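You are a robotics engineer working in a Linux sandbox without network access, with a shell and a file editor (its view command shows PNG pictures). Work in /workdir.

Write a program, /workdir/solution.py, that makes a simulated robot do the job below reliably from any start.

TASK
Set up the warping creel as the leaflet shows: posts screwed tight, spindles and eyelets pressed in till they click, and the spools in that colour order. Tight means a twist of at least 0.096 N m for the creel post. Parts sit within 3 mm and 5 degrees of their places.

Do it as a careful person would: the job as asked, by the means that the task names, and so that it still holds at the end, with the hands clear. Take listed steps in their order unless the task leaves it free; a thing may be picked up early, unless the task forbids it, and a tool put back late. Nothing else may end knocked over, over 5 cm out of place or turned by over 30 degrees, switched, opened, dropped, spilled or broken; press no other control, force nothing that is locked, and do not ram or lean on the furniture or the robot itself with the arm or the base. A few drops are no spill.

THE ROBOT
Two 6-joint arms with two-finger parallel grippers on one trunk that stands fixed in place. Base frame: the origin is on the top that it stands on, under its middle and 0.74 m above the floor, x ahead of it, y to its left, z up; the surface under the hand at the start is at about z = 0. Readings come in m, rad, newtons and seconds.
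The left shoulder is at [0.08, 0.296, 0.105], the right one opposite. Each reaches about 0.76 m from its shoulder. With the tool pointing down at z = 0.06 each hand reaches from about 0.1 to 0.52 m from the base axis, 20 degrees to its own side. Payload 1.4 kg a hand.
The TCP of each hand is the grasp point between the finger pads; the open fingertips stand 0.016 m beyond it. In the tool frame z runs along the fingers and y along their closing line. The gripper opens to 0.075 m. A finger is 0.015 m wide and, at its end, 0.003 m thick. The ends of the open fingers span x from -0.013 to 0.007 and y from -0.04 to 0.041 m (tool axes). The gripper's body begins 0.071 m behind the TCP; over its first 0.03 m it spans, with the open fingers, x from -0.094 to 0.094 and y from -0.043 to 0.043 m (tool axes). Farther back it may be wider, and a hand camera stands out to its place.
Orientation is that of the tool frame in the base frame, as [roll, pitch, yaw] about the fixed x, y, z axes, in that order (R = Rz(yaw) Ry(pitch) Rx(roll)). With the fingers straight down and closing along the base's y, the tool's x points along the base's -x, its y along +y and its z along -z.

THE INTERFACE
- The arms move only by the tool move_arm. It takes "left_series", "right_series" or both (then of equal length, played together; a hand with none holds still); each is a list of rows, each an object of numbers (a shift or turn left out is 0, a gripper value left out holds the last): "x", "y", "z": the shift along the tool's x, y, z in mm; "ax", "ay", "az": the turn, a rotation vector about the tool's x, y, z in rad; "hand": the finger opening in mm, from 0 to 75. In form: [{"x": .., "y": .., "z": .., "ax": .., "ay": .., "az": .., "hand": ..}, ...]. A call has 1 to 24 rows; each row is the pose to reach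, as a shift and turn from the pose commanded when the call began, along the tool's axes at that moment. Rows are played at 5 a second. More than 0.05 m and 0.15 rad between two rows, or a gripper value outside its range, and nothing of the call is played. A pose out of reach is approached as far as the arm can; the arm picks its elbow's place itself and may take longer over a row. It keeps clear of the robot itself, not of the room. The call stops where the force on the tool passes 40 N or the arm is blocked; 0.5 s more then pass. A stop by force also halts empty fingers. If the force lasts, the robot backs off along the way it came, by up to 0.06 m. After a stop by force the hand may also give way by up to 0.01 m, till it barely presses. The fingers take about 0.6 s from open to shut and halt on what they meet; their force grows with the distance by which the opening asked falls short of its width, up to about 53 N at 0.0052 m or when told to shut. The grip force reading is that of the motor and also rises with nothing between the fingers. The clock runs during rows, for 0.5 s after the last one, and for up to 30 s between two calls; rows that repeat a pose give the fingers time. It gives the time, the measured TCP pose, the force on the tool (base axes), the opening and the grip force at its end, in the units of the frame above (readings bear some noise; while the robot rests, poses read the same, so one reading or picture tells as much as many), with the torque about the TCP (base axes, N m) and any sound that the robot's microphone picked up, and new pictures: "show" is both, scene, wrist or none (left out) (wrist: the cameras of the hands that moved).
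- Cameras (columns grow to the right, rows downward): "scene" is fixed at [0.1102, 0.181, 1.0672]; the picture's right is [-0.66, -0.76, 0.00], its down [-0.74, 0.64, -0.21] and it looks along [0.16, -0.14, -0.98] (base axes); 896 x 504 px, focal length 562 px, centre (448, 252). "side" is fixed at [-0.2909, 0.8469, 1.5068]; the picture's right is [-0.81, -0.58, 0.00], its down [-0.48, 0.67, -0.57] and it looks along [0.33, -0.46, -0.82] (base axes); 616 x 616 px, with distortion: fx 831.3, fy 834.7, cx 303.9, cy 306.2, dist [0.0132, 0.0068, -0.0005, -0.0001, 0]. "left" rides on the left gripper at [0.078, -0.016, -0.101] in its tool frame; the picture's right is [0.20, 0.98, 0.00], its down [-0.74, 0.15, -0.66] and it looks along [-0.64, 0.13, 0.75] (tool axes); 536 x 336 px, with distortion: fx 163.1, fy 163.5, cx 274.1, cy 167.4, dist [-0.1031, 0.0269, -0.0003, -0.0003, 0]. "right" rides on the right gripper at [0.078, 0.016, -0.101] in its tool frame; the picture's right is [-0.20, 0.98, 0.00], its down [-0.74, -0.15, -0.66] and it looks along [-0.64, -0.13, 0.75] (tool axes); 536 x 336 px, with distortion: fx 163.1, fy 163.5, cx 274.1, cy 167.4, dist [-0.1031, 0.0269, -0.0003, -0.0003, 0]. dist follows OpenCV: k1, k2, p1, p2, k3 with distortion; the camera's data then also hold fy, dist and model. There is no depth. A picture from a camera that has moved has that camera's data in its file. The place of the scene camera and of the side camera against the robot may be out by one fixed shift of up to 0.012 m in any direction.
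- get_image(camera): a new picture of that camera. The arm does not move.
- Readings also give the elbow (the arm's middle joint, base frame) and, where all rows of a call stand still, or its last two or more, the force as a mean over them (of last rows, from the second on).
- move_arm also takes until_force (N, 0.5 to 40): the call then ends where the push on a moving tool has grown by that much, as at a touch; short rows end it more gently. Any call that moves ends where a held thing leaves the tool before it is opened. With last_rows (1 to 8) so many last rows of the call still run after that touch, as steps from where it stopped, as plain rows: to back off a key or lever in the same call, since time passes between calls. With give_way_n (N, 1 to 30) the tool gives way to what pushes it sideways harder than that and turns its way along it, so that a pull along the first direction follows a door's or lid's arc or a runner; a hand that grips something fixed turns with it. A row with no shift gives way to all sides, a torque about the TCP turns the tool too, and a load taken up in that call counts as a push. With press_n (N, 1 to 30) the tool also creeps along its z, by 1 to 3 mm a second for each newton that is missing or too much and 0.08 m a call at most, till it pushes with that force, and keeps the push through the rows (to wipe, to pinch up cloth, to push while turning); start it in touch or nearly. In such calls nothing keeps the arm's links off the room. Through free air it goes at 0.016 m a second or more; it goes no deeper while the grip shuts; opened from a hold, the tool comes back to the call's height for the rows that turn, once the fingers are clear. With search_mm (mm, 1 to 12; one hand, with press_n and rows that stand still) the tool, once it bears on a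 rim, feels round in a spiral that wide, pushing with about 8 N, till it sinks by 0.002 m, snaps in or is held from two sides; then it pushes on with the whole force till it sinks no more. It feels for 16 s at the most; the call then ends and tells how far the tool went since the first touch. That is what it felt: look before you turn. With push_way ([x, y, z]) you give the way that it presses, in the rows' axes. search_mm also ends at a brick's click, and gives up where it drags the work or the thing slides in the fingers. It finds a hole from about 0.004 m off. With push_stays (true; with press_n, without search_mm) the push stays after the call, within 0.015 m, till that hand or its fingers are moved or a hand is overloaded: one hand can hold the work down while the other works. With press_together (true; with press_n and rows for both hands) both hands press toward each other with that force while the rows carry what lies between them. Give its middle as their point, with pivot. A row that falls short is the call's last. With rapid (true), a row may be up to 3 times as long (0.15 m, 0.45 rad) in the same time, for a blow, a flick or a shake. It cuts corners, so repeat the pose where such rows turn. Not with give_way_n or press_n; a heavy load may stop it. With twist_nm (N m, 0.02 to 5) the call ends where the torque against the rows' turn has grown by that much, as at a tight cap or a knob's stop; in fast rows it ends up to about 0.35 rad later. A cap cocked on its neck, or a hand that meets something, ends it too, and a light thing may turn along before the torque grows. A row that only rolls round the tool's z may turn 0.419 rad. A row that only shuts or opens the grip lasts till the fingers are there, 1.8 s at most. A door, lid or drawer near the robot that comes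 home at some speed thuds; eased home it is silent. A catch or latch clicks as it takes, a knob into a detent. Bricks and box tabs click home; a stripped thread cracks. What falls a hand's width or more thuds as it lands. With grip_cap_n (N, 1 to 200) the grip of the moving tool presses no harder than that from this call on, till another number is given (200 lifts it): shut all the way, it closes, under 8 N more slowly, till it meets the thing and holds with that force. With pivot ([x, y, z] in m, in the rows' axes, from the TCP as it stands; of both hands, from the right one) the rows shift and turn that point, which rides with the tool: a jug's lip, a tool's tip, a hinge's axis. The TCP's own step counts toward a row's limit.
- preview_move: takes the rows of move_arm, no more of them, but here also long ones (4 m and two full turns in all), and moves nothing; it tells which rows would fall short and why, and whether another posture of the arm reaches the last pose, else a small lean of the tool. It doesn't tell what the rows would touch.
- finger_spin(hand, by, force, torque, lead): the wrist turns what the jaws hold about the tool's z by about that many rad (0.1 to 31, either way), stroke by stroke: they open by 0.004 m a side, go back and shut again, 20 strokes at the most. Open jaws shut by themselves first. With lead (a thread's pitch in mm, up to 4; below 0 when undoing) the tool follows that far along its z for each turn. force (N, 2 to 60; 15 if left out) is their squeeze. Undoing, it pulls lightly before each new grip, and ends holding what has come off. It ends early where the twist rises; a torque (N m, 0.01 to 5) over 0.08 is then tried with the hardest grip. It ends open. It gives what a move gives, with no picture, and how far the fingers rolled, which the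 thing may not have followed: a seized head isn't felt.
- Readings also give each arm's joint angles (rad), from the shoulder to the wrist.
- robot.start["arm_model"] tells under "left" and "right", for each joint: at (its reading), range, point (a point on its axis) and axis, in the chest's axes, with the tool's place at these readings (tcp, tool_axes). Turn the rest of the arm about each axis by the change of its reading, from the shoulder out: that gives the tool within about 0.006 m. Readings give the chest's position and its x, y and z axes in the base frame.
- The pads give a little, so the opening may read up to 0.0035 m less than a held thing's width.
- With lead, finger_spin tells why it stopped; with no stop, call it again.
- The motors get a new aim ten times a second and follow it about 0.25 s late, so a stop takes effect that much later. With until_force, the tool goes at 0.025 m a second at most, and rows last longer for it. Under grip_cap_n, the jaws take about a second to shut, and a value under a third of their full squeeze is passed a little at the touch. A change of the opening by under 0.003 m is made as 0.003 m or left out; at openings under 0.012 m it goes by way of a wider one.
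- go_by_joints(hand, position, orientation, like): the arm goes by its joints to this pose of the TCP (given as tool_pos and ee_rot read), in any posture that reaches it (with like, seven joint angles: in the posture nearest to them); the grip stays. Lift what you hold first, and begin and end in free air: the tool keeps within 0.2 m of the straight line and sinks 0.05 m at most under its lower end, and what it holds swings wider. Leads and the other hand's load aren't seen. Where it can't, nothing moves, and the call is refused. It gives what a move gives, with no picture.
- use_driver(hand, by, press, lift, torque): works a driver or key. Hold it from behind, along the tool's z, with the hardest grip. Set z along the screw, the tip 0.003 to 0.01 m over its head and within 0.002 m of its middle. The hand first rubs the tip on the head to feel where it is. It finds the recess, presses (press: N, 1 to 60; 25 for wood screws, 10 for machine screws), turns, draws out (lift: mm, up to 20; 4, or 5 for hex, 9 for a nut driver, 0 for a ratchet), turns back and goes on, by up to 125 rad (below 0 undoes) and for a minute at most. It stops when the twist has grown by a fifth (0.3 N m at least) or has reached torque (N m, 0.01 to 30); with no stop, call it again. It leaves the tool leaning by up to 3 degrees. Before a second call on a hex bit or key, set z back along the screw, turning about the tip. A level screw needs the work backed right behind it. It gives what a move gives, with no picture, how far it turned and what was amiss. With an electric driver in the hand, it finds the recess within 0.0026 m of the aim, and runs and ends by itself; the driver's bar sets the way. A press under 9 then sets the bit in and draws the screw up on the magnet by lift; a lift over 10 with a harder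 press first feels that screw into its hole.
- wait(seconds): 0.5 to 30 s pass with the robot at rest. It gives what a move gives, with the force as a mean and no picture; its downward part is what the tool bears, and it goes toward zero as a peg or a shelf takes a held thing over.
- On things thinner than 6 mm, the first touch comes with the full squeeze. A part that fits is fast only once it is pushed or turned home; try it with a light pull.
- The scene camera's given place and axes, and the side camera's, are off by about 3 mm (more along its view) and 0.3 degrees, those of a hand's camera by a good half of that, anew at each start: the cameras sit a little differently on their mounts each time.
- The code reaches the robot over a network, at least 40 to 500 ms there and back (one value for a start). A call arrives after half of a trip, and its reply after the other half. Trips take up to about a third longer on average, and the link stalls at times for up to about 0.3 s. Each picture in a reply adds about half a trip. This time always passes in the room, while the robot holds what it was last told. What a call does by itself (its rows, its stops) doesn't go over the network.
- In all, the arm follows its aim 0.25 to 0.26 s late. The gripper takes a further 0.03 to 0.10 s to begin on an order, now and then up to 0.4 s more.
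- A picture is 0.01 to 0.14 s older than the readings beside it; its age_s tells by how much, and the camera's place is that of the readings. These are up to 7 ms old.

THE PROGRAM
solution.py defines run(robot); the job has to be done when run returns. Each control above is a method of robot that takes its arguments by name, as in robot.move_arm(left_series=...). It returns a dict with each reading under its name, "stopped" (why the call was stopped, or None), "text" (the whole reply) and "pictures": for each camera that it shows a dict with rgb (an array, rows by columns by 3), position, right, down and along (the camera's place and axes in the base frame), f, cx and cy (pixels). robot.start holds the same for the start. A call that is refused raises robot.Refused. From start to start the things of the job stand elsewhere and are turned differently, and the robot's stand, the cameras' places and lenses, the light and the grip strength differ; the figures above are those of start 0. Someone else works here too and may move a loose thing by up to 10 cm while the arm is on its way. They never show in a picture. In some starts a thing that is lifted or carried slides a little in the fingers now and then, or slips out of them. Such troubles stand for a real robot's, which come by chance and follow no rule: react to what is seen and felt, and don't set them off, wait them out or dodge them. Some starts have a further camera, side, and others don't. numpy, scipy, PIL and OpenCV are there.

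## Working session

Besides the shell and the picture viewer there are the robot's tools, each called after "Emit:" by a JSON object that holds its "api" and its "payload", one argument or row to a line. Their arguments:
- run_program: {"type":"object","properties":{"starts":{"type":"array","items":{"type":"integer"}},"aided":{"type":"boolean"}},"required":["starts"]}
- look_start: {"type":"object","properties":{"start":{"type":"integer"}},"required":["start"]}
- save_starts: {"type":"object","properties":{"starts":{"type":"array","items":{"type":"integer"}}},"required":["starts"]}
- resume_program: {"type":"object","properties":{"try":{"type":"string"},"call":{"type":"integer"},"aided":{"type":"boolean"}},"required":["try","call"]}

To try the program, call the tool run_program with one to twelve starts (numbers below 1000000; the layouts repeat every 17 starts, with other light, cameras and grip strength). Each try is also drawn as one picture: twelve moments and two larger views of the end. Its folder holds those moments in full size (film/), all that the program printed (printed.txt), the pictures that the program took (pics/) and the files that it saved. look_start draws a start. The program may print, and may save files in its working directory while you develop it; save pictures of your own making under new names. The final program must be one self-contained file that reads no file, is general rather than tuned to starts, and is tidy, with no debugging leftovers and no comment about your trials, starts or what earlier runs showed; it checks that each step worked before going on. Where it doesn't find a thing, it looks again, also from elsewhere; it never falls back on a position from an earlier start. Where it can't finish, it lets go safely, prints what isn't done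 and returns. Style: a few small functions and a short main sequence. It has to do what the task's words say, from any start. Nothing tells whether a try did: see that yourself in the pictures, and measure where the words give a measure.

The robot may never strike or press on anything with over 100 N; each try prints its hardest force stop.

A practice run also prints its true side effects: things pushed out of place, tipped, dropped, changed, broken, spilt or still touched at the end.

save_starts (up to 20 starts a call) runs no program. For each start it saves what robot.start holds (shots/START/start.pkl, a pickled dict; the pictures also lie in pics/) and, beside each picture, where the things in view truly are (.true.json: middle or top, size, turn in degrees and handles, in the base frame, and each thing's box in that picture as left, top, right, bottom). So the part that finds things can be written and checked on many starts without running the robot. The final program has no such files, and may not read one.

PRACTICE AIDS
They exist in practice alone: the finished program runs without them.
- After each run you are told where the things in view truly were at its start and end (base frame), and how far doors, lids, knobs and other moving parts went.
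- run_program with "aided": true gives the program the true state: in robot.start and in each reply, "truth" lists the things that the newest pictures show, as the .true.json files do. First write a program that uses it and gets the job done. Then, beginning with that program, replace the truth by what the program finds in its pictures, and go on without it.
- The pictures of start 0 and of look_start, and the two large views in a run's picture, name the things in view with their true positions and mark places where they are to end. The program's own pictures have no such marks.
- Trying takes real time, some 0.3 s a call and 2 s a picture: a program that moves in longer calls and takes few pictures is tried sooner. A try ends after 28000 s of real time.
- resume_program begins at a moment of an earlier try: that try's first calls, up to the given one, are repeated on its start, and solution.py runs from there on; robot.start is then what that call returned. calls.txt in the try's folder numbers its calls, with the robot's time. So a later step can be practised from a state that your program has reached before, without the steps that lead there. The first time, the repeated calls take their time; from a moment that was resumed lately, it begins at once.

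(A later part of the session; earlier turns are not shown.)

```bash
cd /workdir && ls && wc -l src/*.py
```

```text
__pycache__
aid.py
arm0.py
cam.py
d1.py
d10.py
d11.py
d12.py
d13.py
d2.py
d3.py
d4.py
d5.py
d6.py
d7.py
d8.py
d9.py
data
dev.py
dims.py
ds.py
gv.py
kin.py
last.sh
mont.py
old_g_skill.txt
ov.py
pics
runs
shots
solution.py
src
start0
study.py
study2.py
study3.py
study4.py
study5.py
t1.py
t2.py
tr.py
v
vis.py
   97 src/a_geo.py
  219 src/b_shape.py
  209 src/c2_find.py
  318 src/c_track.py
  152 src/d_arm.py
  141 src/e_plan.py
  155 src/f_grasp.py
  235 src/g_look.py
 1526 total
```

```bash
cd /workdir && cat src/a_geo.py src/b_shape.py
```

```text
import itertools
from collections import namedtuple
from functools import cached_property

import cv2
import numpy as np
from scipy.sparse.csgraph import dijkstra
from scipy.spatial.transform import Rotation

# ---------------------------------------------------------------- geometry and kinematics

X, Y, Z = np.eye(3)
MM, DEG = 0.001, np.pi / 180
inv, norm = np.linalg.inv, np.linalg.norm


def unit(v):
    return v / np.maximum(norm(v, axis=-1, keepdims=True), 1e-12)


def pose(shift=(0, 0, 0), turn=(0, 0, 0)):
    """4x4 pose(s) from shift(s) and rotation vector(s)."""
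    shift, turn = np.broadcast_arrays(np.asarray(shift, float), np.asarray(turn, float))
    out = np.zeros(shift.shape[:-1] + (4, 4))
    out[..., :3, :3] = Rotation.from_rotvec(turn.reshape(-1, 3).copy()).as_matrix().reshape(out[..., :3, :3].shape)
    out[..., :3, 3], out[..., 3, 3] = shift, 1
    return out


def frame(origin, x, z):
    """Pose with this z axis and its x axis as near to x as can be."""
    z = unit(np.asarray(z, float))
    y = unit(np.cross(z, x))
    return np.vstack([np.column_stack([np.cross(y, z), y, z, origin]), [0, 0, 0, 1]])


def twist(m):
    """Shift and rotation vector of a pose."""
    return np.r_[m[:3, 3], Rotation.from_matrix(m[:3, :3]).as_rotvec()]


def apply(m, points):
    return np.asarray(points, float) @ np.swapaxes(m[..., :3, :3], -1, -2) + (m[..., None, :3, 3] if m.ndim > 2 else m[:3, 3])


def about_z(angles):
    return pose((0, 0, 0), Z * np.asarray(angles)[..., None])


def heading(angle):
    return np.stack([np.cos(angle), np.sin(angle), np.zeros_like(angle)], -1)


SHOULDER = {'left': np.array([0.06, 0.3, 0.105]), 'right': np.array([0.06, -0.3, 0.105])}
AXES = np.array([Z, Y, Y, Y, -Z, X])
LINKS = np.array([[0, 0, 0], [0.02, 0, 0], [0, 0, 0.264], [0.245, 0, 0.06], [0.074, 0, 0], [0, 0, 0]])
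TOOL = frame([0.1663, 0, -0.044], -Z, X)
LOW = np.array([-2.5, -1.536, -1.536, -1.536, -1.536, -2.059])
HIGH = np.array([2.5, 2.059, 1.45, 1.536, 1.536, 2.059])


def link_frames(q, side):
    """Frames of the six links and of the tool at joint angles q (..., 6)."""
    q = np.asarray(q, float)
    m, out = pose(SHOULDER[side]), []
    for i in range(6):
        m = m @ pose(LINKS[i], q[..., i, None] * AXES[i])
        out.append(m)
    return out + [m @ TOOL]


def forward(q, side):
    return link_frames(q, side)[-1]


def inverse(m, side):
    """Joint angles (elbow up) for tool pose(s) m; NaN where out of reach."""
    x, z = m[..., :3, 0], m[..., :3, 2]
    wrist = m[..., :3, 3] + TOOL[2, 3] * x - TOOL[0, 3] * z - SHOULDER[side]
    yaw = np.arctan2(wrist[..., 1], wrist[..., 0])
    c, s = np.cos(yaw), np.sin(yaw)
    pitch = np.arctan2(-z[..., 2], z[..., 0] * c + z[..., 1] * s)
    out = np.hypot(wrist[..., 0], wrist[..., 1]) - LINKS[1, 0] - LINKS[4, 0] * np.cos(pitch)
    up = wrist[..., 2] + LINKS[4, 0] * np.sin(pitch)
    a, b, d = norm(LINKS[2]), norm(LINKS[3]), np.hypot(out, up)
    with np.errstate(invalid='ignore'):
        shoulder = np.arctan2(out, up) - np.arccos((a * a + d * d - b * b) / (2 * a * d))
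        elbow = np.arccos((d * d - a * a - b * b) / (2 * a * b)) - np.arctan2(LINKS[3, 0], LINKS[3, 2])
    top = np.stack([np.sin(pitch) * c, np.sin(pitch) * s, np.cos(pitch)], -1)
    return np.stack([yaw, shoulder, elbow, (pitch - shoulder - elbow + np.pi) % (2 * np.pi) - np.pi,
                     np.arcsin(np.clip(z[..., 0] * s - z[..., 1] * c, -1, 1)),
                     np.arctan2(-(np.cross(top, x) * z).sum(-1), -(top * x).sum(-1))], -1)


def joint_room(q):
    """Angle left to the nearest joint limit; negative if beyond it or out of reach."""
    return np.nan_to_num(np.minimum(q - LOW, HIGH - q).min(-1), nan=-1)
from a_geo import *

# ---------------------------------------------------------------- shapes of the things

PALETTE = {'table': (70, 95, 75), 'cherry': (172, 98, 55), 'birch': (178, 152, 108), 'china': (215, 205, 195),
           'label': (205, 192, 165), 'hole': (40, 25, 15), 'blue': (35, 68, 140), 'white': (195, 180, 145),
           'red': (160, 35, 25), 'yellow': (205, 150, 20), 'unknown': (0, 0, 0)}
COLOUR = {name: i for i, name in enumerate(PALETTE)}
ROW = (0.099, 0.033, -0.033, -0.099)
POST_ROW = (0.142, -0.142)
BASE_TOP, POST_HEIGHT, RAIL_HEIGHT, TRAY_FLOOR = 0.034, 0.152, 0.02, 0.008


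class Shape:
    """Solid boxes and rods (about the z axis), with the edges that show in a picture."""

    def __init__(self, colour, spacing=4 * MM):
        self.colour, self.spacing, self.seen = COLOUR[colour], spacing, colour != 'unknown'
        self.boxes, self.rods, self.edges = [], [], np.zeros((0, 13))

    def edge(self, points, tangent, face_a, face_b, mark=-1):
        rows = np.hstack(np.broadcast_arrays(points, tangent, face_a, face_b))
        self.edges = np.vstack([self.edges, np.c_[rows, np.full(len(rows), mark)]])

    def line(self, a, b, face_a, face_b, mark=-1):
        n = max(2, int(norm(b - a) / self.spacing))
        self.edge(a + (b - a) * ((np.arange(n) + 0.5) / n)[:, None], unit(b - a), face_a, face_b, mark)

    def outline(self, lo, hi, z, mark=-1, side=0):
        corners = np.array([[lo[0], lo[1], z], [hi[0], lo[1], z], [hi[0], hi[1], z], [lo[0], hi[1], z]])
        for a, b in zip(corners, np.roll(corners, -1, 0)):
            outward = np.cross(unit(b - a), Z)
            self.line(a, b, outward if side else Z, side * Z if side else Z, mark)
        return corners

    def box(self, lo, hi, solid=True, seen=True):
        if solid:
            self.boxes.append(np.array([lo, hi], float))
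        if seen:
            self.outline(lo, hi, hi[2], side=1)
            for corner in self.outline(lo, hi, lo[2], side=-1):
                sign = np.sign(corner - np.add(lo, hi) / 2)
                self.line(corner, corner + Z * (hi[2] - lo[2]), X * sign, Y * sign)
        return self

    def circle(self, centre, radius, side=0, mark=-1):
        n = int(np.clip(4 * np.pi * radius / self.spacing, 12, 28))
        out = np.array([heading(a) for a in np.arange(n) * 2 * np.pi / n])
        self.edge(centre + radius * out, np.cross(Z, out), out if side else Z, side * Z if side else Z, mark)

    def rod(self, z0, z1, radius, bevel=0.0):
        self.rods.append(np.array([z0, z1, radius, bevel]))
        self.circle(z0 * Z, radius - bevel, side=-1)
        self.circle(z1 * Z, radius - bevel, side=1)
        return self

    def holes(self, places, z, radius):
        for x, y in places:
            self.circle(np.array([x, y, z - 0.3 * MM]), radius, mark=COLOUR['hole'])
        return self

    def flanks(self, eye):
        """Edge points where the rods turn away from an eye at this place."""
        rows = [self.edges[:0]]
        for z0, z1, radius, bevel in self.rods:
            n = max(2, int((z1 - z0) / self.spacing))
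            heights = np.interp((np.arange(n) + 0.5) / n, [0, 1], [z0 + bevel, z1 - bevel])
            swing = np.arccos(min(1, radius / max(np.hypot(eye[0], eye[1]), 1e-9)))
            for sign in (1, -1):
                out = heading(np.arctan2(eye[1], eye[0]) + sign * swing)
                rows.append(np.c_[radius * out + heights[:, None] * Z,
                                  np.tile(np.r_[Z, unit(eye * [1, 1, 0]), out, -1], (n, 1))])
        return np.vstack(rows)

    def edges_from(self, eye):
        """Edge points that face an eye at this place: point, tangent, two face normals and mark."""
        rows = np.vstack([self.edges, self.flanks(eye)])
        sight = unit(eye - rows[:, :3])
        return rows[np.maximum((sight * rows[:, 6:9]).sum(1), (sight * rows[:, 9:12]).sum(1)) > 0.12]

    @cached_property
    def sketch(self):
        """A few points of the outline as seen from along x; each tangent is as long as the piece that it stands for."""
        rows = np.vstack([self.edges, self.flanks(9 * X)])
        if self.rods:
            rows = rows[self.distance(rows[:, :3] + MM * (rows[:, 6:9] + rows[:, 9:12])) > 0]
            rows[:, 3:6] *= np.where(rows[:, 5:6] == 0, np.hypot(rows[:, :1], rows[:, 1:2]).clip(0, 0.02) * 0.3 / self.spacing, 1)
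        every = len(rows) // 70 + 1
        rows[:, 3:6] *= every * self.spacing
        return rows[::every]

    @cached_property
    def core(self):
        """A few points well inside the rods."""
        return np.array([Z * (z0 + share * (z1 - z0)) + 0.55 * radius * heading(8 * share + i)
                         for i, (z0, z1, radius, _) in enumerate(self.rods) for share in (0.2, 0.5, 0.8)])

    def distance(self, p):
        """Signed distance of points from the solid."""
        best = np.full(p.shape[:-1], 9.0)
        for lo, hi in self.boxes:
            d = np.maximum(lo - p, p - hi)
            best = np.minimum(best, norm(np.maximum(d, 0), axis=-1) + np.minimum(d.max(-1), 0))
        for z0, z1, radius, _ in self.rods:
            a, b = np.hypot(p[..., 0], p[..., 1]) - radius, np.maximum(z0 - p[..., 2], p[..., 2] - z1)
            best = np.minimum(best, np.hypot(np.maximum(a, 0), np.maximum(b, 0)) + np.minimum(np.maximum(a, b), 0))
        return best

    def entry(self, eye, rays, skin=0.0):
        """How far rays from an eye run till they enter the solid less its skin; inf if they miss."""
        best = np.full(len(rays), np.inf)
        rays = np.where(np.abs(rays) < 1e-9, 1e-9, rays)
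        for lo, hi in self.boxes:
            a, b = (lo + skin - eye) / rays, (hi - skin - eye) / rays
            near, far = np.minimum(a, b).max(1), np.maximum(a, b).min(1)
            best = np.where((near < far) & (near > 0), np.minimum(best, near), best)
        for z0, z1, radius, bevel in self.rods:
            flat = rays[:, 0] ** 2 + rays[:, 1] ** 2
            middle = -(rays[:, :2] @ eye[:2]) / flat
            square = middle ** 2 - (eye[:2] @ eye[:2] - (radius - skin - bevel * (skin > 0)) ** 2) / flat
            half = np.sqrt(np.maximum(square, 0))
            a, b = (z0 + skin - eye[2]) / rays[:, 2], (z1 - skin - eye[2]) / rays[:, 2]
            near, far = np.maximum(middle - half, np.minimum(a, b)), np.minimum(middle + half, np.maximum(a, b))
            best = np.where((near < far) & (near > 0), np.minimum(best, near), best)
        return best

    @cached_property
    def balls(self):
        """Balls (x, y, z, radius) that roughly fill the solid."""
        balls = [(*point, 0) for point in self.edges[::2, :3]]
        for z0, z1, radius, _ in self.rods:
            if z1 - z0 > 2 * radius:
                balls += [(0, 0, z, radius) for z in np.linspace(z0 + radius, z1 - radius, int((z1 - z0) / radius))]
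        return np.array(balls)

    @cached_property
    def bounds(self):
        return np.array([f(np.vstack(self.boxes + [[[-r, -r, a], [r, r, b]] for a, b, r, _ in self.rods]), 0)
                         for f in (np.min, np.max)])


def tray_shape(half_length, block, holes, hole_radius):
    shape, (a, b), rim, top = Shape('birch', 6 * MM), (half_length, 0.11), 0.005, 0.012
    shape.box((-a, -b, 0), (a, b, top), solid=False).box((-a, -b, 0), (a, b, TRAY_FLOOR), seen=False)
    for lo, hi in (((-a, -b), (rim - a, b)), ((a - rim, -b), (a, b)), ((-a, -b), (a, rim - b)), ((-a, b - rim), (a, b))):
        shape.box((*lo, 0), (*hi, top), seen=False)
    return shape.box(*block).holes(holes, block[1][2], hole_radius)


def base_shape():
    shape = Shape('cherry', 5 * MM).box((-0.06, -0.16, 0), (0.06, 0.16, BASE_TOP))
    return shape.holes([(0, y) for y in ROW], BASE_TOP, 0.004).holes([(0, y) for y in POST_ROW], BASE_TOP, 0.0034)


def label_shape():
    shape, lo, hi = Shape('label', 5 * MM), (-0.0548, -0.04, BASE_TOP), (-0.0366, 0.04, BASE_TOP + 0.0008)
    shape.box(lo, hi, seen=False).outline(lo, hi, hi[2])
    return shape


def leaflet_shape():
    shape = Shape('label', 12 * MM)
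    shape.box((0, -0.21, 0), (0.002, 0.21, 0.297), seen=False)
    for left, right, low, high in ((0.21, -0.21, 0, 0.297), (0.1008, -0.1008, 0.138, 0.2666), (-0.1046, -0.196, 0.046, 0.08)):
        corners = np.array([(0, left, low), (0, right, low), (0, right, high), (0, left, high)])
        for a, b in zip(corners, np.roll(corners, -1, 0)):
            shape.line(a, b, -X, -X)
    return shape


POST_PLACES = ((0.045, 0), (0.045, -0.07))
SPINDLE_PLACES = tuple((x, y) for x in (-0.115, -0.045) for y in (0, -0.07))
EYELET_PLACES = tuple((-0.105, y) for y in (-0.069, -0.023, 0.023, 0.069))
SHAPES = {
    'base': base_shape(),
    'label': label_shape(),
    'spindle board': tray_shape(0.165, ((-0.14, -0.092, TRAY_FLOOR), (0.07, 0.022, 0.028)), SPINDLE_PLACES, 0.0043),
    'spool board': tray_shape(0.14, ((-0.125, -0.09, TRAY_FLOOR), (-0.085, 0.09, 0.026)), EYELET_PLACES, 0.0065),
    'rail': Shape('cherry').box((-0.156, -0.015, 0), (0.156, 0.015, RAIL_HEIGHT))
                           .holes([(x, 0) for x in ROW], RAIL_HEIGHT, 0.0059),
    'post': Shape('cherry').rod(-0.01, 0, 0.003).rod(0, POST_HEIGHT, 0.0099).rod(POST_HEIGHT, 0.162, 0.0045),
    'spindle': Shape('birch', 3 * MM).rod(-0.016, 0, 0.004).rod(0, 0.005, 0.014).rod(0.005, 0.091, 0.006),
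    'eyelet': Shape('china', 2 * MM).rod(-0.014, 0, 0.006).rod(0, 0.012, 0.0095),
    'leaflet': leaflet_shape(),
    'wall': Shape('unknown').box((0.15, -1, 0), (0.5, 1, 1), seen=False),
    'unseen': Shape('unknown').box((0.2, -1, 0), (1, 1, 0.2), seen=False).box((0.48, -1, 0), (1, 1, 0.3), seen=False)
                              .box((0.58, -1, 0), (1, 1, 1), seen=False),
    'mast': Shape('unknown').rod(0, 0.03, 0.06).rod(0, 1, 0.03),
    'foot': Shape('unknown').box((-0.04, -0.1, 0), (0.04, 0.1, 0.022), seen=False).rod(0, 0.15, 0.042),
    **{colour: Shape(colour).rod(0, 0.072, 0.023, 0.002).holes([(0, 0)], 0.072, 0.007)
       for colour in ('blue', 'white', 'red', 'yellow')},
}


def finger_balls():
    """Balls (x, y, z, radius) that fill one finger, y counted from its pad."""
    balls, z = [], 0.0135
    while z > -0.066:
        radius = np.interp(z, [-0.06, 0.015], [0.0115, 0.0017])
        lo = np.interp(z, [-0.066, -0.05, -0.035, 0.015], [-0.096, -0.07, -0.052, -0.009]) + radius
        hi = 0.006 - radius
        balls += [(x, radius + 0.055 * (0.015 - z), z, radius) for x in np.linspace(lo, hi, 2 + int((hi - lo) / (1.6 * radius + MM)))]
        z -= 1.3 * radius + MM
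    return np.array(balls)


FINGER = finger_balls()
PALM = np.array([(x, y, -0.083, 0.012) for x in np.linspace(-0.086, -0.004, 5) for y in np.linspace(-0.038, 0.038, 5)]
                + [(x, y, -0.072, 0.011) for x in (-0.008, -0.04, -0.07) for y in np.linspace(-0.03, 0.03, 4)]
                + [(-0.044, 0, z, 0.032) for z in (-0.11, -0.135, -0.16)] + [(-0.08, 0, -0.11, 0.022)]
                + [(x, 0, -0.123 + 0.13 * x, 0.013) for x in np.linspace(-0.005, 0.065, 5)])
LINK_BALLS = {1: np.array([(0, 0, z, 0.045) for z in np.linspace(0.08, 0.264, 4)]),
              2: np.array([(0.245 * t, 0, 0.06, 0.04) for t in np.linspace(0, 1, 6)]),
              3: np.array([(0.035, 0, 0.03, 0.045), (0.074, 0, 0.06, 0.04), (0.074, 0, 0, 0.036)])}


def hand_balls(side, opening):
    finger = FINGER + [0, opening / 2, 0, 0]
    return np.vstack([finger, finger * [1, -1, 1, 1], PALM, [0.086, -0.017 if side == 'left' else 0.017, -0.11, 0.018]])
```

```bash
cd /workdir && cat src/c_track.py
```

```text
from b_shape import *

# ---------------------------------------------------------------- the model of the work place


def spread(*values):
    """Standard deviations of a pose: three in mm, three in degrees."""
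    return np.array(values) * np.repeat([MM, DEG], 3)


class Node:
    """A pose, given against a parent, whose uncertainty the world keeps; a thing if it has a kind."""

    def __init__(self, world, local=None, sigma=(0,) * 6, parent=None, kind=None):
        self.world, self.parent, self.kind, self.shape = world, parent, kind, SHAPES.get(kind)
        self.known, self.local, self.trust, self.tries = local is not None, np.eye(4) if local is None else local, 0, 0
        self.slots = world.enrol(self, sigma)

    @property
    def pose(self):
        return self.local if self.parent is None else self.parent.pose @ self.local

    def shift(self, step):
        self.local = self.local @ pose(step[:3], step[3:])

    def sensitivity(self):
        """Twist of the node, in its own axes, for each of its unknowns."""
        return np.eye(6)

    def lineage(self):
        return [self] + (self.parent.lineage() if self.parent else [])

    def place(self, where, sigma, parent=None, axes=None):
        """Start anew at this pose in the world, now riding on parent; sigma holds about the frame axes."""
        self.parent, self.local = parent, where if parent is None else inv(parent.pose) @ where
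        self.known, self.trust = True, 0
        self.world.forget(self, 0, np.zeros(6))
        m = np.eye(4) if axes is None else inv(where) @ axes
        turn = m[:3, :3]
        root = np.block([[turn, np.cross(m[:3, 3], turn.T).T], [np.zeros((3, 3)), turn]]) * sigma
        self.world.cov[np.ix_(self.slots, self.slots)] = root @ root.T


class World:
    """All nodes, with one covariance of their errors: a Kalman filter that is fed with edges from pictures."""

    def __init__(self):
        self.nodes, self.cov = [], np.zeros((0, 0))

    @property
    def things(self):
        return [node for node in self.nodes if node.shape and node.known]

    @property
    def seen(self):
        return [thing for thing in self.things if thing.shape.seen]

    def enrol(self, node, sigma):
        start, n = len(self.cov), len(sigma)
        self.nodes.append(node)
        self.cov = np.pad(self.cov, (0, n))
        self.cov[start:, start:] = np.diag(np.square(sigma))
        return np.arange(start, start + n)

    def forget(self, node, keep, sigma):
        """Scale what is known of a node's error by keep and add fresh doubt."""
        self.cov[node.slots] *= keep
        self.cov[:, node.slots] *= keep
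        self.cov[node.slots, node.slots] += np.square(sigma)

    def jacobian(self, node, points, directions):
        """How far points fixed to a node move along the directions, for each unknown."""
        rows = np.zeros((len(points), len(self.cov)))
        for link in node.lineage() if node else []:
            m = link.pose
            moment = np.cross(points - m[:3, 3], directions)
            rows[:, link.slots] = np.hstack([directions @ m[:3, :3], moment @ m[:3, :3]]) @ link.sensitivity()
        return rows

    def shift(self, step):
        for node in self.nodes:
            node.shift(step[node.slots])

    def cast(self, eye, rays, skin=0.0):
        """Distance and colour of the first thing that each ray meets."""
        with np.errstate(divide='ignore'):
            depth = np.where(rays[:, 2] < 0, -(eye[2] + skin) / rays[:, 2], np.inf)
        colour = np.where(depth < 0.9, COLOUR['table'], COLOUR['unknown'])
        for thing in self.seen:
            m = thing.pose
            entry = thing.shape.entry((eye - m[:3, 3]) @ m[:3, :3], rays @ m[:3, :3], skin)
            colour, depth = np.where(entry < depth, thing.shape.colour, colour), np.minimum(entry, depth)
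        return depth, colour

    def state(self):
        return self.cov.copy(), [(node, dict(vars(node))) for node in self.nodes]

    def restore(self, state):
        self.cov = state[0].copy()
        for node, values in state[1]:
            vars(node).update(values)

    def descend(self, view, things, moved, widths):
        """From a first step on, move all nodes till the edges of the things lie on those in the view."""
        after = self.cov
        self.shift(moved)
        for width in widths:
            edges = Edges(self, view.follow(), things).search(int(2.5 * width + 1))
            for _ in range(4):
                points = edges.points()
                miss, trust = edges.match(edges.offsets(points), width)
                rows, weight = edges.jacobian(points), trust * edges.share / max(0.6 * width, 0.5) ** 2
                information = rows.T @ (rows * weight[:, None])
                after = np.linalg.solve(np.eye(len(moved)) + self.cov @ information, self.cov)
                step = after @ (rows.T @ (weight * miss) + information @ moved) - moved
                self.shift(step)
                view.follow()
                moved = moved + step
        self.cov = (after + after.T) / 2
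        return Edges(self, view, things).tally()

    def first_steps(self, view, things):
        """A few steps, drawn from the present doubt, that bring most edges near those in the view."""
        edges, (values, vectors) = Edges(self, view, things), np.linalg.eigh(self.cov)
        draws = np.random.default_rng(0).normal(size=(2500, len(values))) @ (1.4 * vectors * np.sqrt(np.maximum(values, 0))).T
        offsets = draws @ edges.jacobian(edges.points()).T
        doubt = np.sqrt(np.square(offsets).mean()) if offsets.size else 0
        if doubt < 2.5:
            return []
        edges.search(int(min(3 * doubt, 45)), 8)
        merit = np.array([edges.match(row, 0.3 * doubt)[1] @ edges.share for row in offsets])
        steps = []
        for _ in range(4):
            steps.append(draws[merit.argmax()])
            merit[np.square(offsets - offsets[merit.argmax()]).mean(1) < (0.4 * doubt) ** 2] = 0
        return steps

    def fit(self, view, things):
        """Bring the model into line with a view, if it can be; gives for each thing its outline expected and shown."""
        before, steps, tries = self.state(), self.first_steps(view, things), []
        for step in [np.zeros(len(self.cov))] + steps:
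            tries.append((self.descend(view, things, step, (6, 3, 1.5, 0.7) if steps else (3, 1.5, 0.7)), self.state()))
            self.restore(before)
        tally, after = max(tries, key=lambda one: one[0].sum(0) @ [-0.2, 1])
        view.fitted = tally.sum(0) @ [-0.3, 1] > 3
        self.restore(after if view.fitted else before)
        view.follow()
        return dict(zip(things, tally))


class View:
    """One picture, taken by the camera at a node."""

    def __init__(self, picture, camera, mask=None):
        self.rgb, self.camera = picture['rgb'], camera
        self.log = np.log(self.rgb.astype(np.float32) + 12)
        self.focal = np.array([picture['f'], picture.get('fy', picture['f'])])
        self.centre = np.array([picture['cx'], picture['cy']]) - 0.5
        self.dist = np.array(picture.get('dist', np.zeros(5)), float)
        self.mask = np.zeros(self.rgb.shape[:2], np.uint8) if mask is None else mask
        self.pose = camera.pose

    def follow(self):
        if self.camera:
            self.pose = self.camera.pose
        return self

    @cached_property
    def cast(self):
        """The colour of the light, judged by the green table."""
        green = self.log[..., 1] > np.maximum(self.log[..., 0], self.log[..., 2]) + 0.03
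        green = cv2.erode((green & (self.mask == 0)).astype(np.uint8), np.ones((9, 9))) > 0
        return np.median(self.log[green], 0) - LEVELS[COLOUR['table']] if green.sum() > 200 else np.zeros(3, np.float32)

    def balanced(self):
        return cv2.GaussianBlur(self.log, (0, 0), 0.8) - self.cast

    def table(self):
        """The pixels that show bare table."""
        like = norm(chroma(self.balanced()) - TINTS[COLOUR['table']], axis=2) < 0.1
        return cv2.erode((like & (self.mask == 0)).astype(np.uint8), np.ones((3, 3)))

    def hide(self, balls):
        """Mask what these balls cover."""
        size = balls[:, 3] / norm(balls[:, :3] - self.pose[:3, 3], axis=1) * self.focal[0] * 1.05 + 2.5
        for pixel, radius in zip(self.project(balls[:, :3]), size):
            if np.abs(pixel).max() < 2000:
                cv2.circle(self.mask, tuple(np.rint(pixel).astype(int)), int(radius + 0.5), 1, -1)

    def project(self, points):
        local = (points - self.pose[:3, 3]) @ self.pose[:3, :3]
        depth = np.maximum(local[..., 2], 0.25 * norm(local, axis=-1) + 1e-9)
        x, y = local[..., 0] / depth, local[..., 1] / depth
        k1, k2, p1, p2, k3 = self.dist
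        r = x * x + y * y
        gain = 1 + r * (k1 + r * (k2 + r * k3))
        pixels = np.stack([x * gain + 2 * p1 * x * y + p2 * (r + 2 * x * x),
                           y * gain + p1 * (r + 2 * y * y) + 2 * p2 * x * y], -1) * self.focal + self.centre
        return np.where((local[..., 2] < depth)[..., None], -1e4, pixels)

    def rays(self, pixels):
        flat = ((pixels - self.centre) / self.focal).reshape(-1, 2)
        if flat.size:
            flat = cv2.undistortPointsIter(flat[:, None], np.eye(3), self.dist, None, None, (cv2.TERM_CRITERIA_COUNT, 25, 0))[:, 0]
        return unit(np.c_[flat, np.ones(len(flat))]) @ self.pose[:3, :3].T

    def sample(self, image, pixels, mode=cv2.INTER_LINEAR):
        out = np.zeros(pixels.shape[:-1] + image.shape[2:], image.dtype)
        if out.size:
            maps = pixels.astype(np.float32).reshape(len(pixels), -1, 2)
            out.flat = cv2.remap(image, maps[..., 0], maps[..., 1], mode, borderMode=cv2.BORDER_REPLICATE)
        return out

    def shows(self, pixels, border=3):
        size = np.array(self.rgb.shape[1::-1])
        inside = ((pixels >= border) & (pixels < size - border)).all(-1)
        column, row = np.moveaxis(np.clip(np.rint(pixels), 0, size - 1).astype(int), -1, 0)
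        return inside & (self.mask[row, column] == 0)


def chroma(log):
    """The part of a log colour that shade doesn't change."""
    return log - log.mean(-1, keepdims=True)


LEVELS = np.log(np.array(list(PALETTE.values()), np.float32) + 12)
TINTS = chroma(LEVELS)


class Edges:
    """The edge points of some things that a view should show, and the edges that it does show near them."""

    def __init__(self, world, view, things):
        self.world, self.view, self.things = world, view, things
        eye, rows, owner = view.pose[:3, 3], [], []
        for i, thing in enumerate(things):
            m = thing.pose
            local = thing.shape.edges_from(apply(inv(m), eye))
            rows.append(np.c_[local[:, :3], apply(m, local[:, :3]), local[:, 3:6] @ m[:3, :3].T, local[:, 12]])
            owner += [i] * len(local)
        rows, owner = np.vstack(rows), np.array(owner, int)
        pixels = view.project(rows[:, 3:6])
        along = view.project(rows[:, 3:6] + MM * rows[:, 6:9]) - pixels
        keep = view.shows(pixels) & (norm(along, axis=1) > 0.08) & (norm(along, axis=1) < 9)
        sight = rows[keep, 3:6] - eye
        keep[keep] = world.cast(eye, unit(sight), 0.4 * MM)[0] > norm(sight, axis=1) - 0.2 * MM
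        self.local, self.owner, self.pixels = rows[keep, :3], owner[keep], pixels[keep]
        self.normal = unit(along[keep]) @ [[0, 1], [-1, 0]]
        self.mark = rows[keep, 9].astype(int)
        self.outward = np.sign(((view.project(rows[keep, 3:6] + MM * np.cross(rows[keep, 6:9], Z)) - self.pixels)
                                * self.normal).sum(1))
        spacing = np.array([thing.shape.spacing for thing in things])[self.owner]
        self.length = norm(along[keep], axis=1) * spacing / MM
        self.share = np.clip(self.length / 6, 0.15, 1)

    def points(self):
        out = np.zeros_like(self.local)
        for i, thing in enumerate(self.things):
            out[self.owner == i] = apply(thing.pose, self.local[self.owner == i])
        return out

    def offsets(self, points):
        """How far across its edge each point now lies from where the search began, in pixels."""
        return ((self.view.project(points) - self.pixels) * self.normal).sum(1)

    def jacobian(self, points):
        slope = np.stack([self.offsets(points + 1e-5 * axis) for axis in (X, Y, Z)], 1)
        slope = (slope - self.offsets(points)[:, None]) / 1e-5
        rows = -self.world.jacobian(self.view.camera, points, slope)
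        for i, thing in enumerate(self.things):
            mine = self.owner == i
            rows[mine] += self.world.jacobian(thing, points[mine], slope[mine])
        return rows

    def search(self, reach, count=5):
        """Keep the best few edges within reach of each point, rated by strength and by the colours on their sides."""
        view, steps = self.view, np.arange(-reach - 2.5, reach + 2.6, 0.5)
        line = self.pixels[:, None] + steps[:, None] * self.normal[:, None]
        along = (self.normal @ [[0, 1], [-1, 0]])[:, None]
        profile = sum(view.sample(view.log, line + k * along) for k in (-0.8, 0, 0.8)) / 3
        value = np.exp(profile)
        strength = norm((value[:, 6:-4] - value[:, 4:-6]), axis=2)
        change = (profile[:, 8:-2] + profile[:, 10:] - profile[:, 2:-8] - profile[:, :-10]) / 2
        contrast = norm(profile[:, 7:-3] - profile[:, 3:-7], axis=2)
        rating = contrast ** 2 / (contrast ** 2 + 0.13 ** 2) * self.colour_match(change) * view.shows(line[:, 5:-5], 1)
        before, peak, after = strength[:, :-2], strength[:, 1:-1], strength[:, 2:]
        rating = np.where((peak > before) & (peak >= after), rating[:, 1:-1], 0)
        place = steps[6:-6] + 0.25 * (after - before) / np.maximum(2 * peak - before - after, 1e-6)
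        best = np.argsort(-rating, 1)[:, :count]
        self.found, self.rating = np.take_along_axis(place, best, 1), np.take_along_axis(rating, best, 1)
        return self

    def colour_match(self, change):
        eye = self.view.pose[:3, 3]
        sides = [self.world.cast(eye, self.view.rays(self.pixels + k * self.normal))[1] for k in (-1.2, 1.2)]
        for side, sign in zip(sides, (-1, 1)):
            inner = (self.mark >= 0) & (self.outward == -sign)
            side[inner] = self.mark[inner]
        wanted = TINTS[sides[1]] - TINTS[sides[0]]
        miss = norm(chroma(change) - wanted[:, None], axis=2) / (0.13 + 0.45 * norm(wanted, axis=1))[:, None]
        match = np.exp(-0.5 * miss ** 2)
        match[(sides[0] == COLOUR['unknown']) | (sides[1] == COLOUR['unknown'])] = 0.6
        hole = self.mark == COLOUR['hole']
        match[hole] = np.clip(change[hole].mean(2) * self.outward[hole, None] / 0.3, 0, 1)
        self.share = self.share * np.where((sides[0] == sides[1]) & ~hole, 0.5, 1)
        return match

    def match(self, offsets, width):
        """For each point the miss to its likeliest edge, and how far that edge is to be trusted."""
        miss = self.found - offsets[:, None]
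        trust = self.rating / (1 + (miss / np.reshape(width, (-1, 1))) ** 2) ** 2
        best = trust.argmax(1)[:, None]
        return np.take_along_axis(miss, best, 1)[:, 0], np.take_along_axis(trust, best, 1)[:, 0]

    def tally(self):
        """For each thing the length of outline that the view should show, and how much of it it does show."""
        trust = self.search(3).match(np.zeros(len(self.pixels)), 1.0)[1]
        return np.stack([np.bincount(self.owner, self.share * part, len(self.things)) for part in (1, trust)], 1)
```

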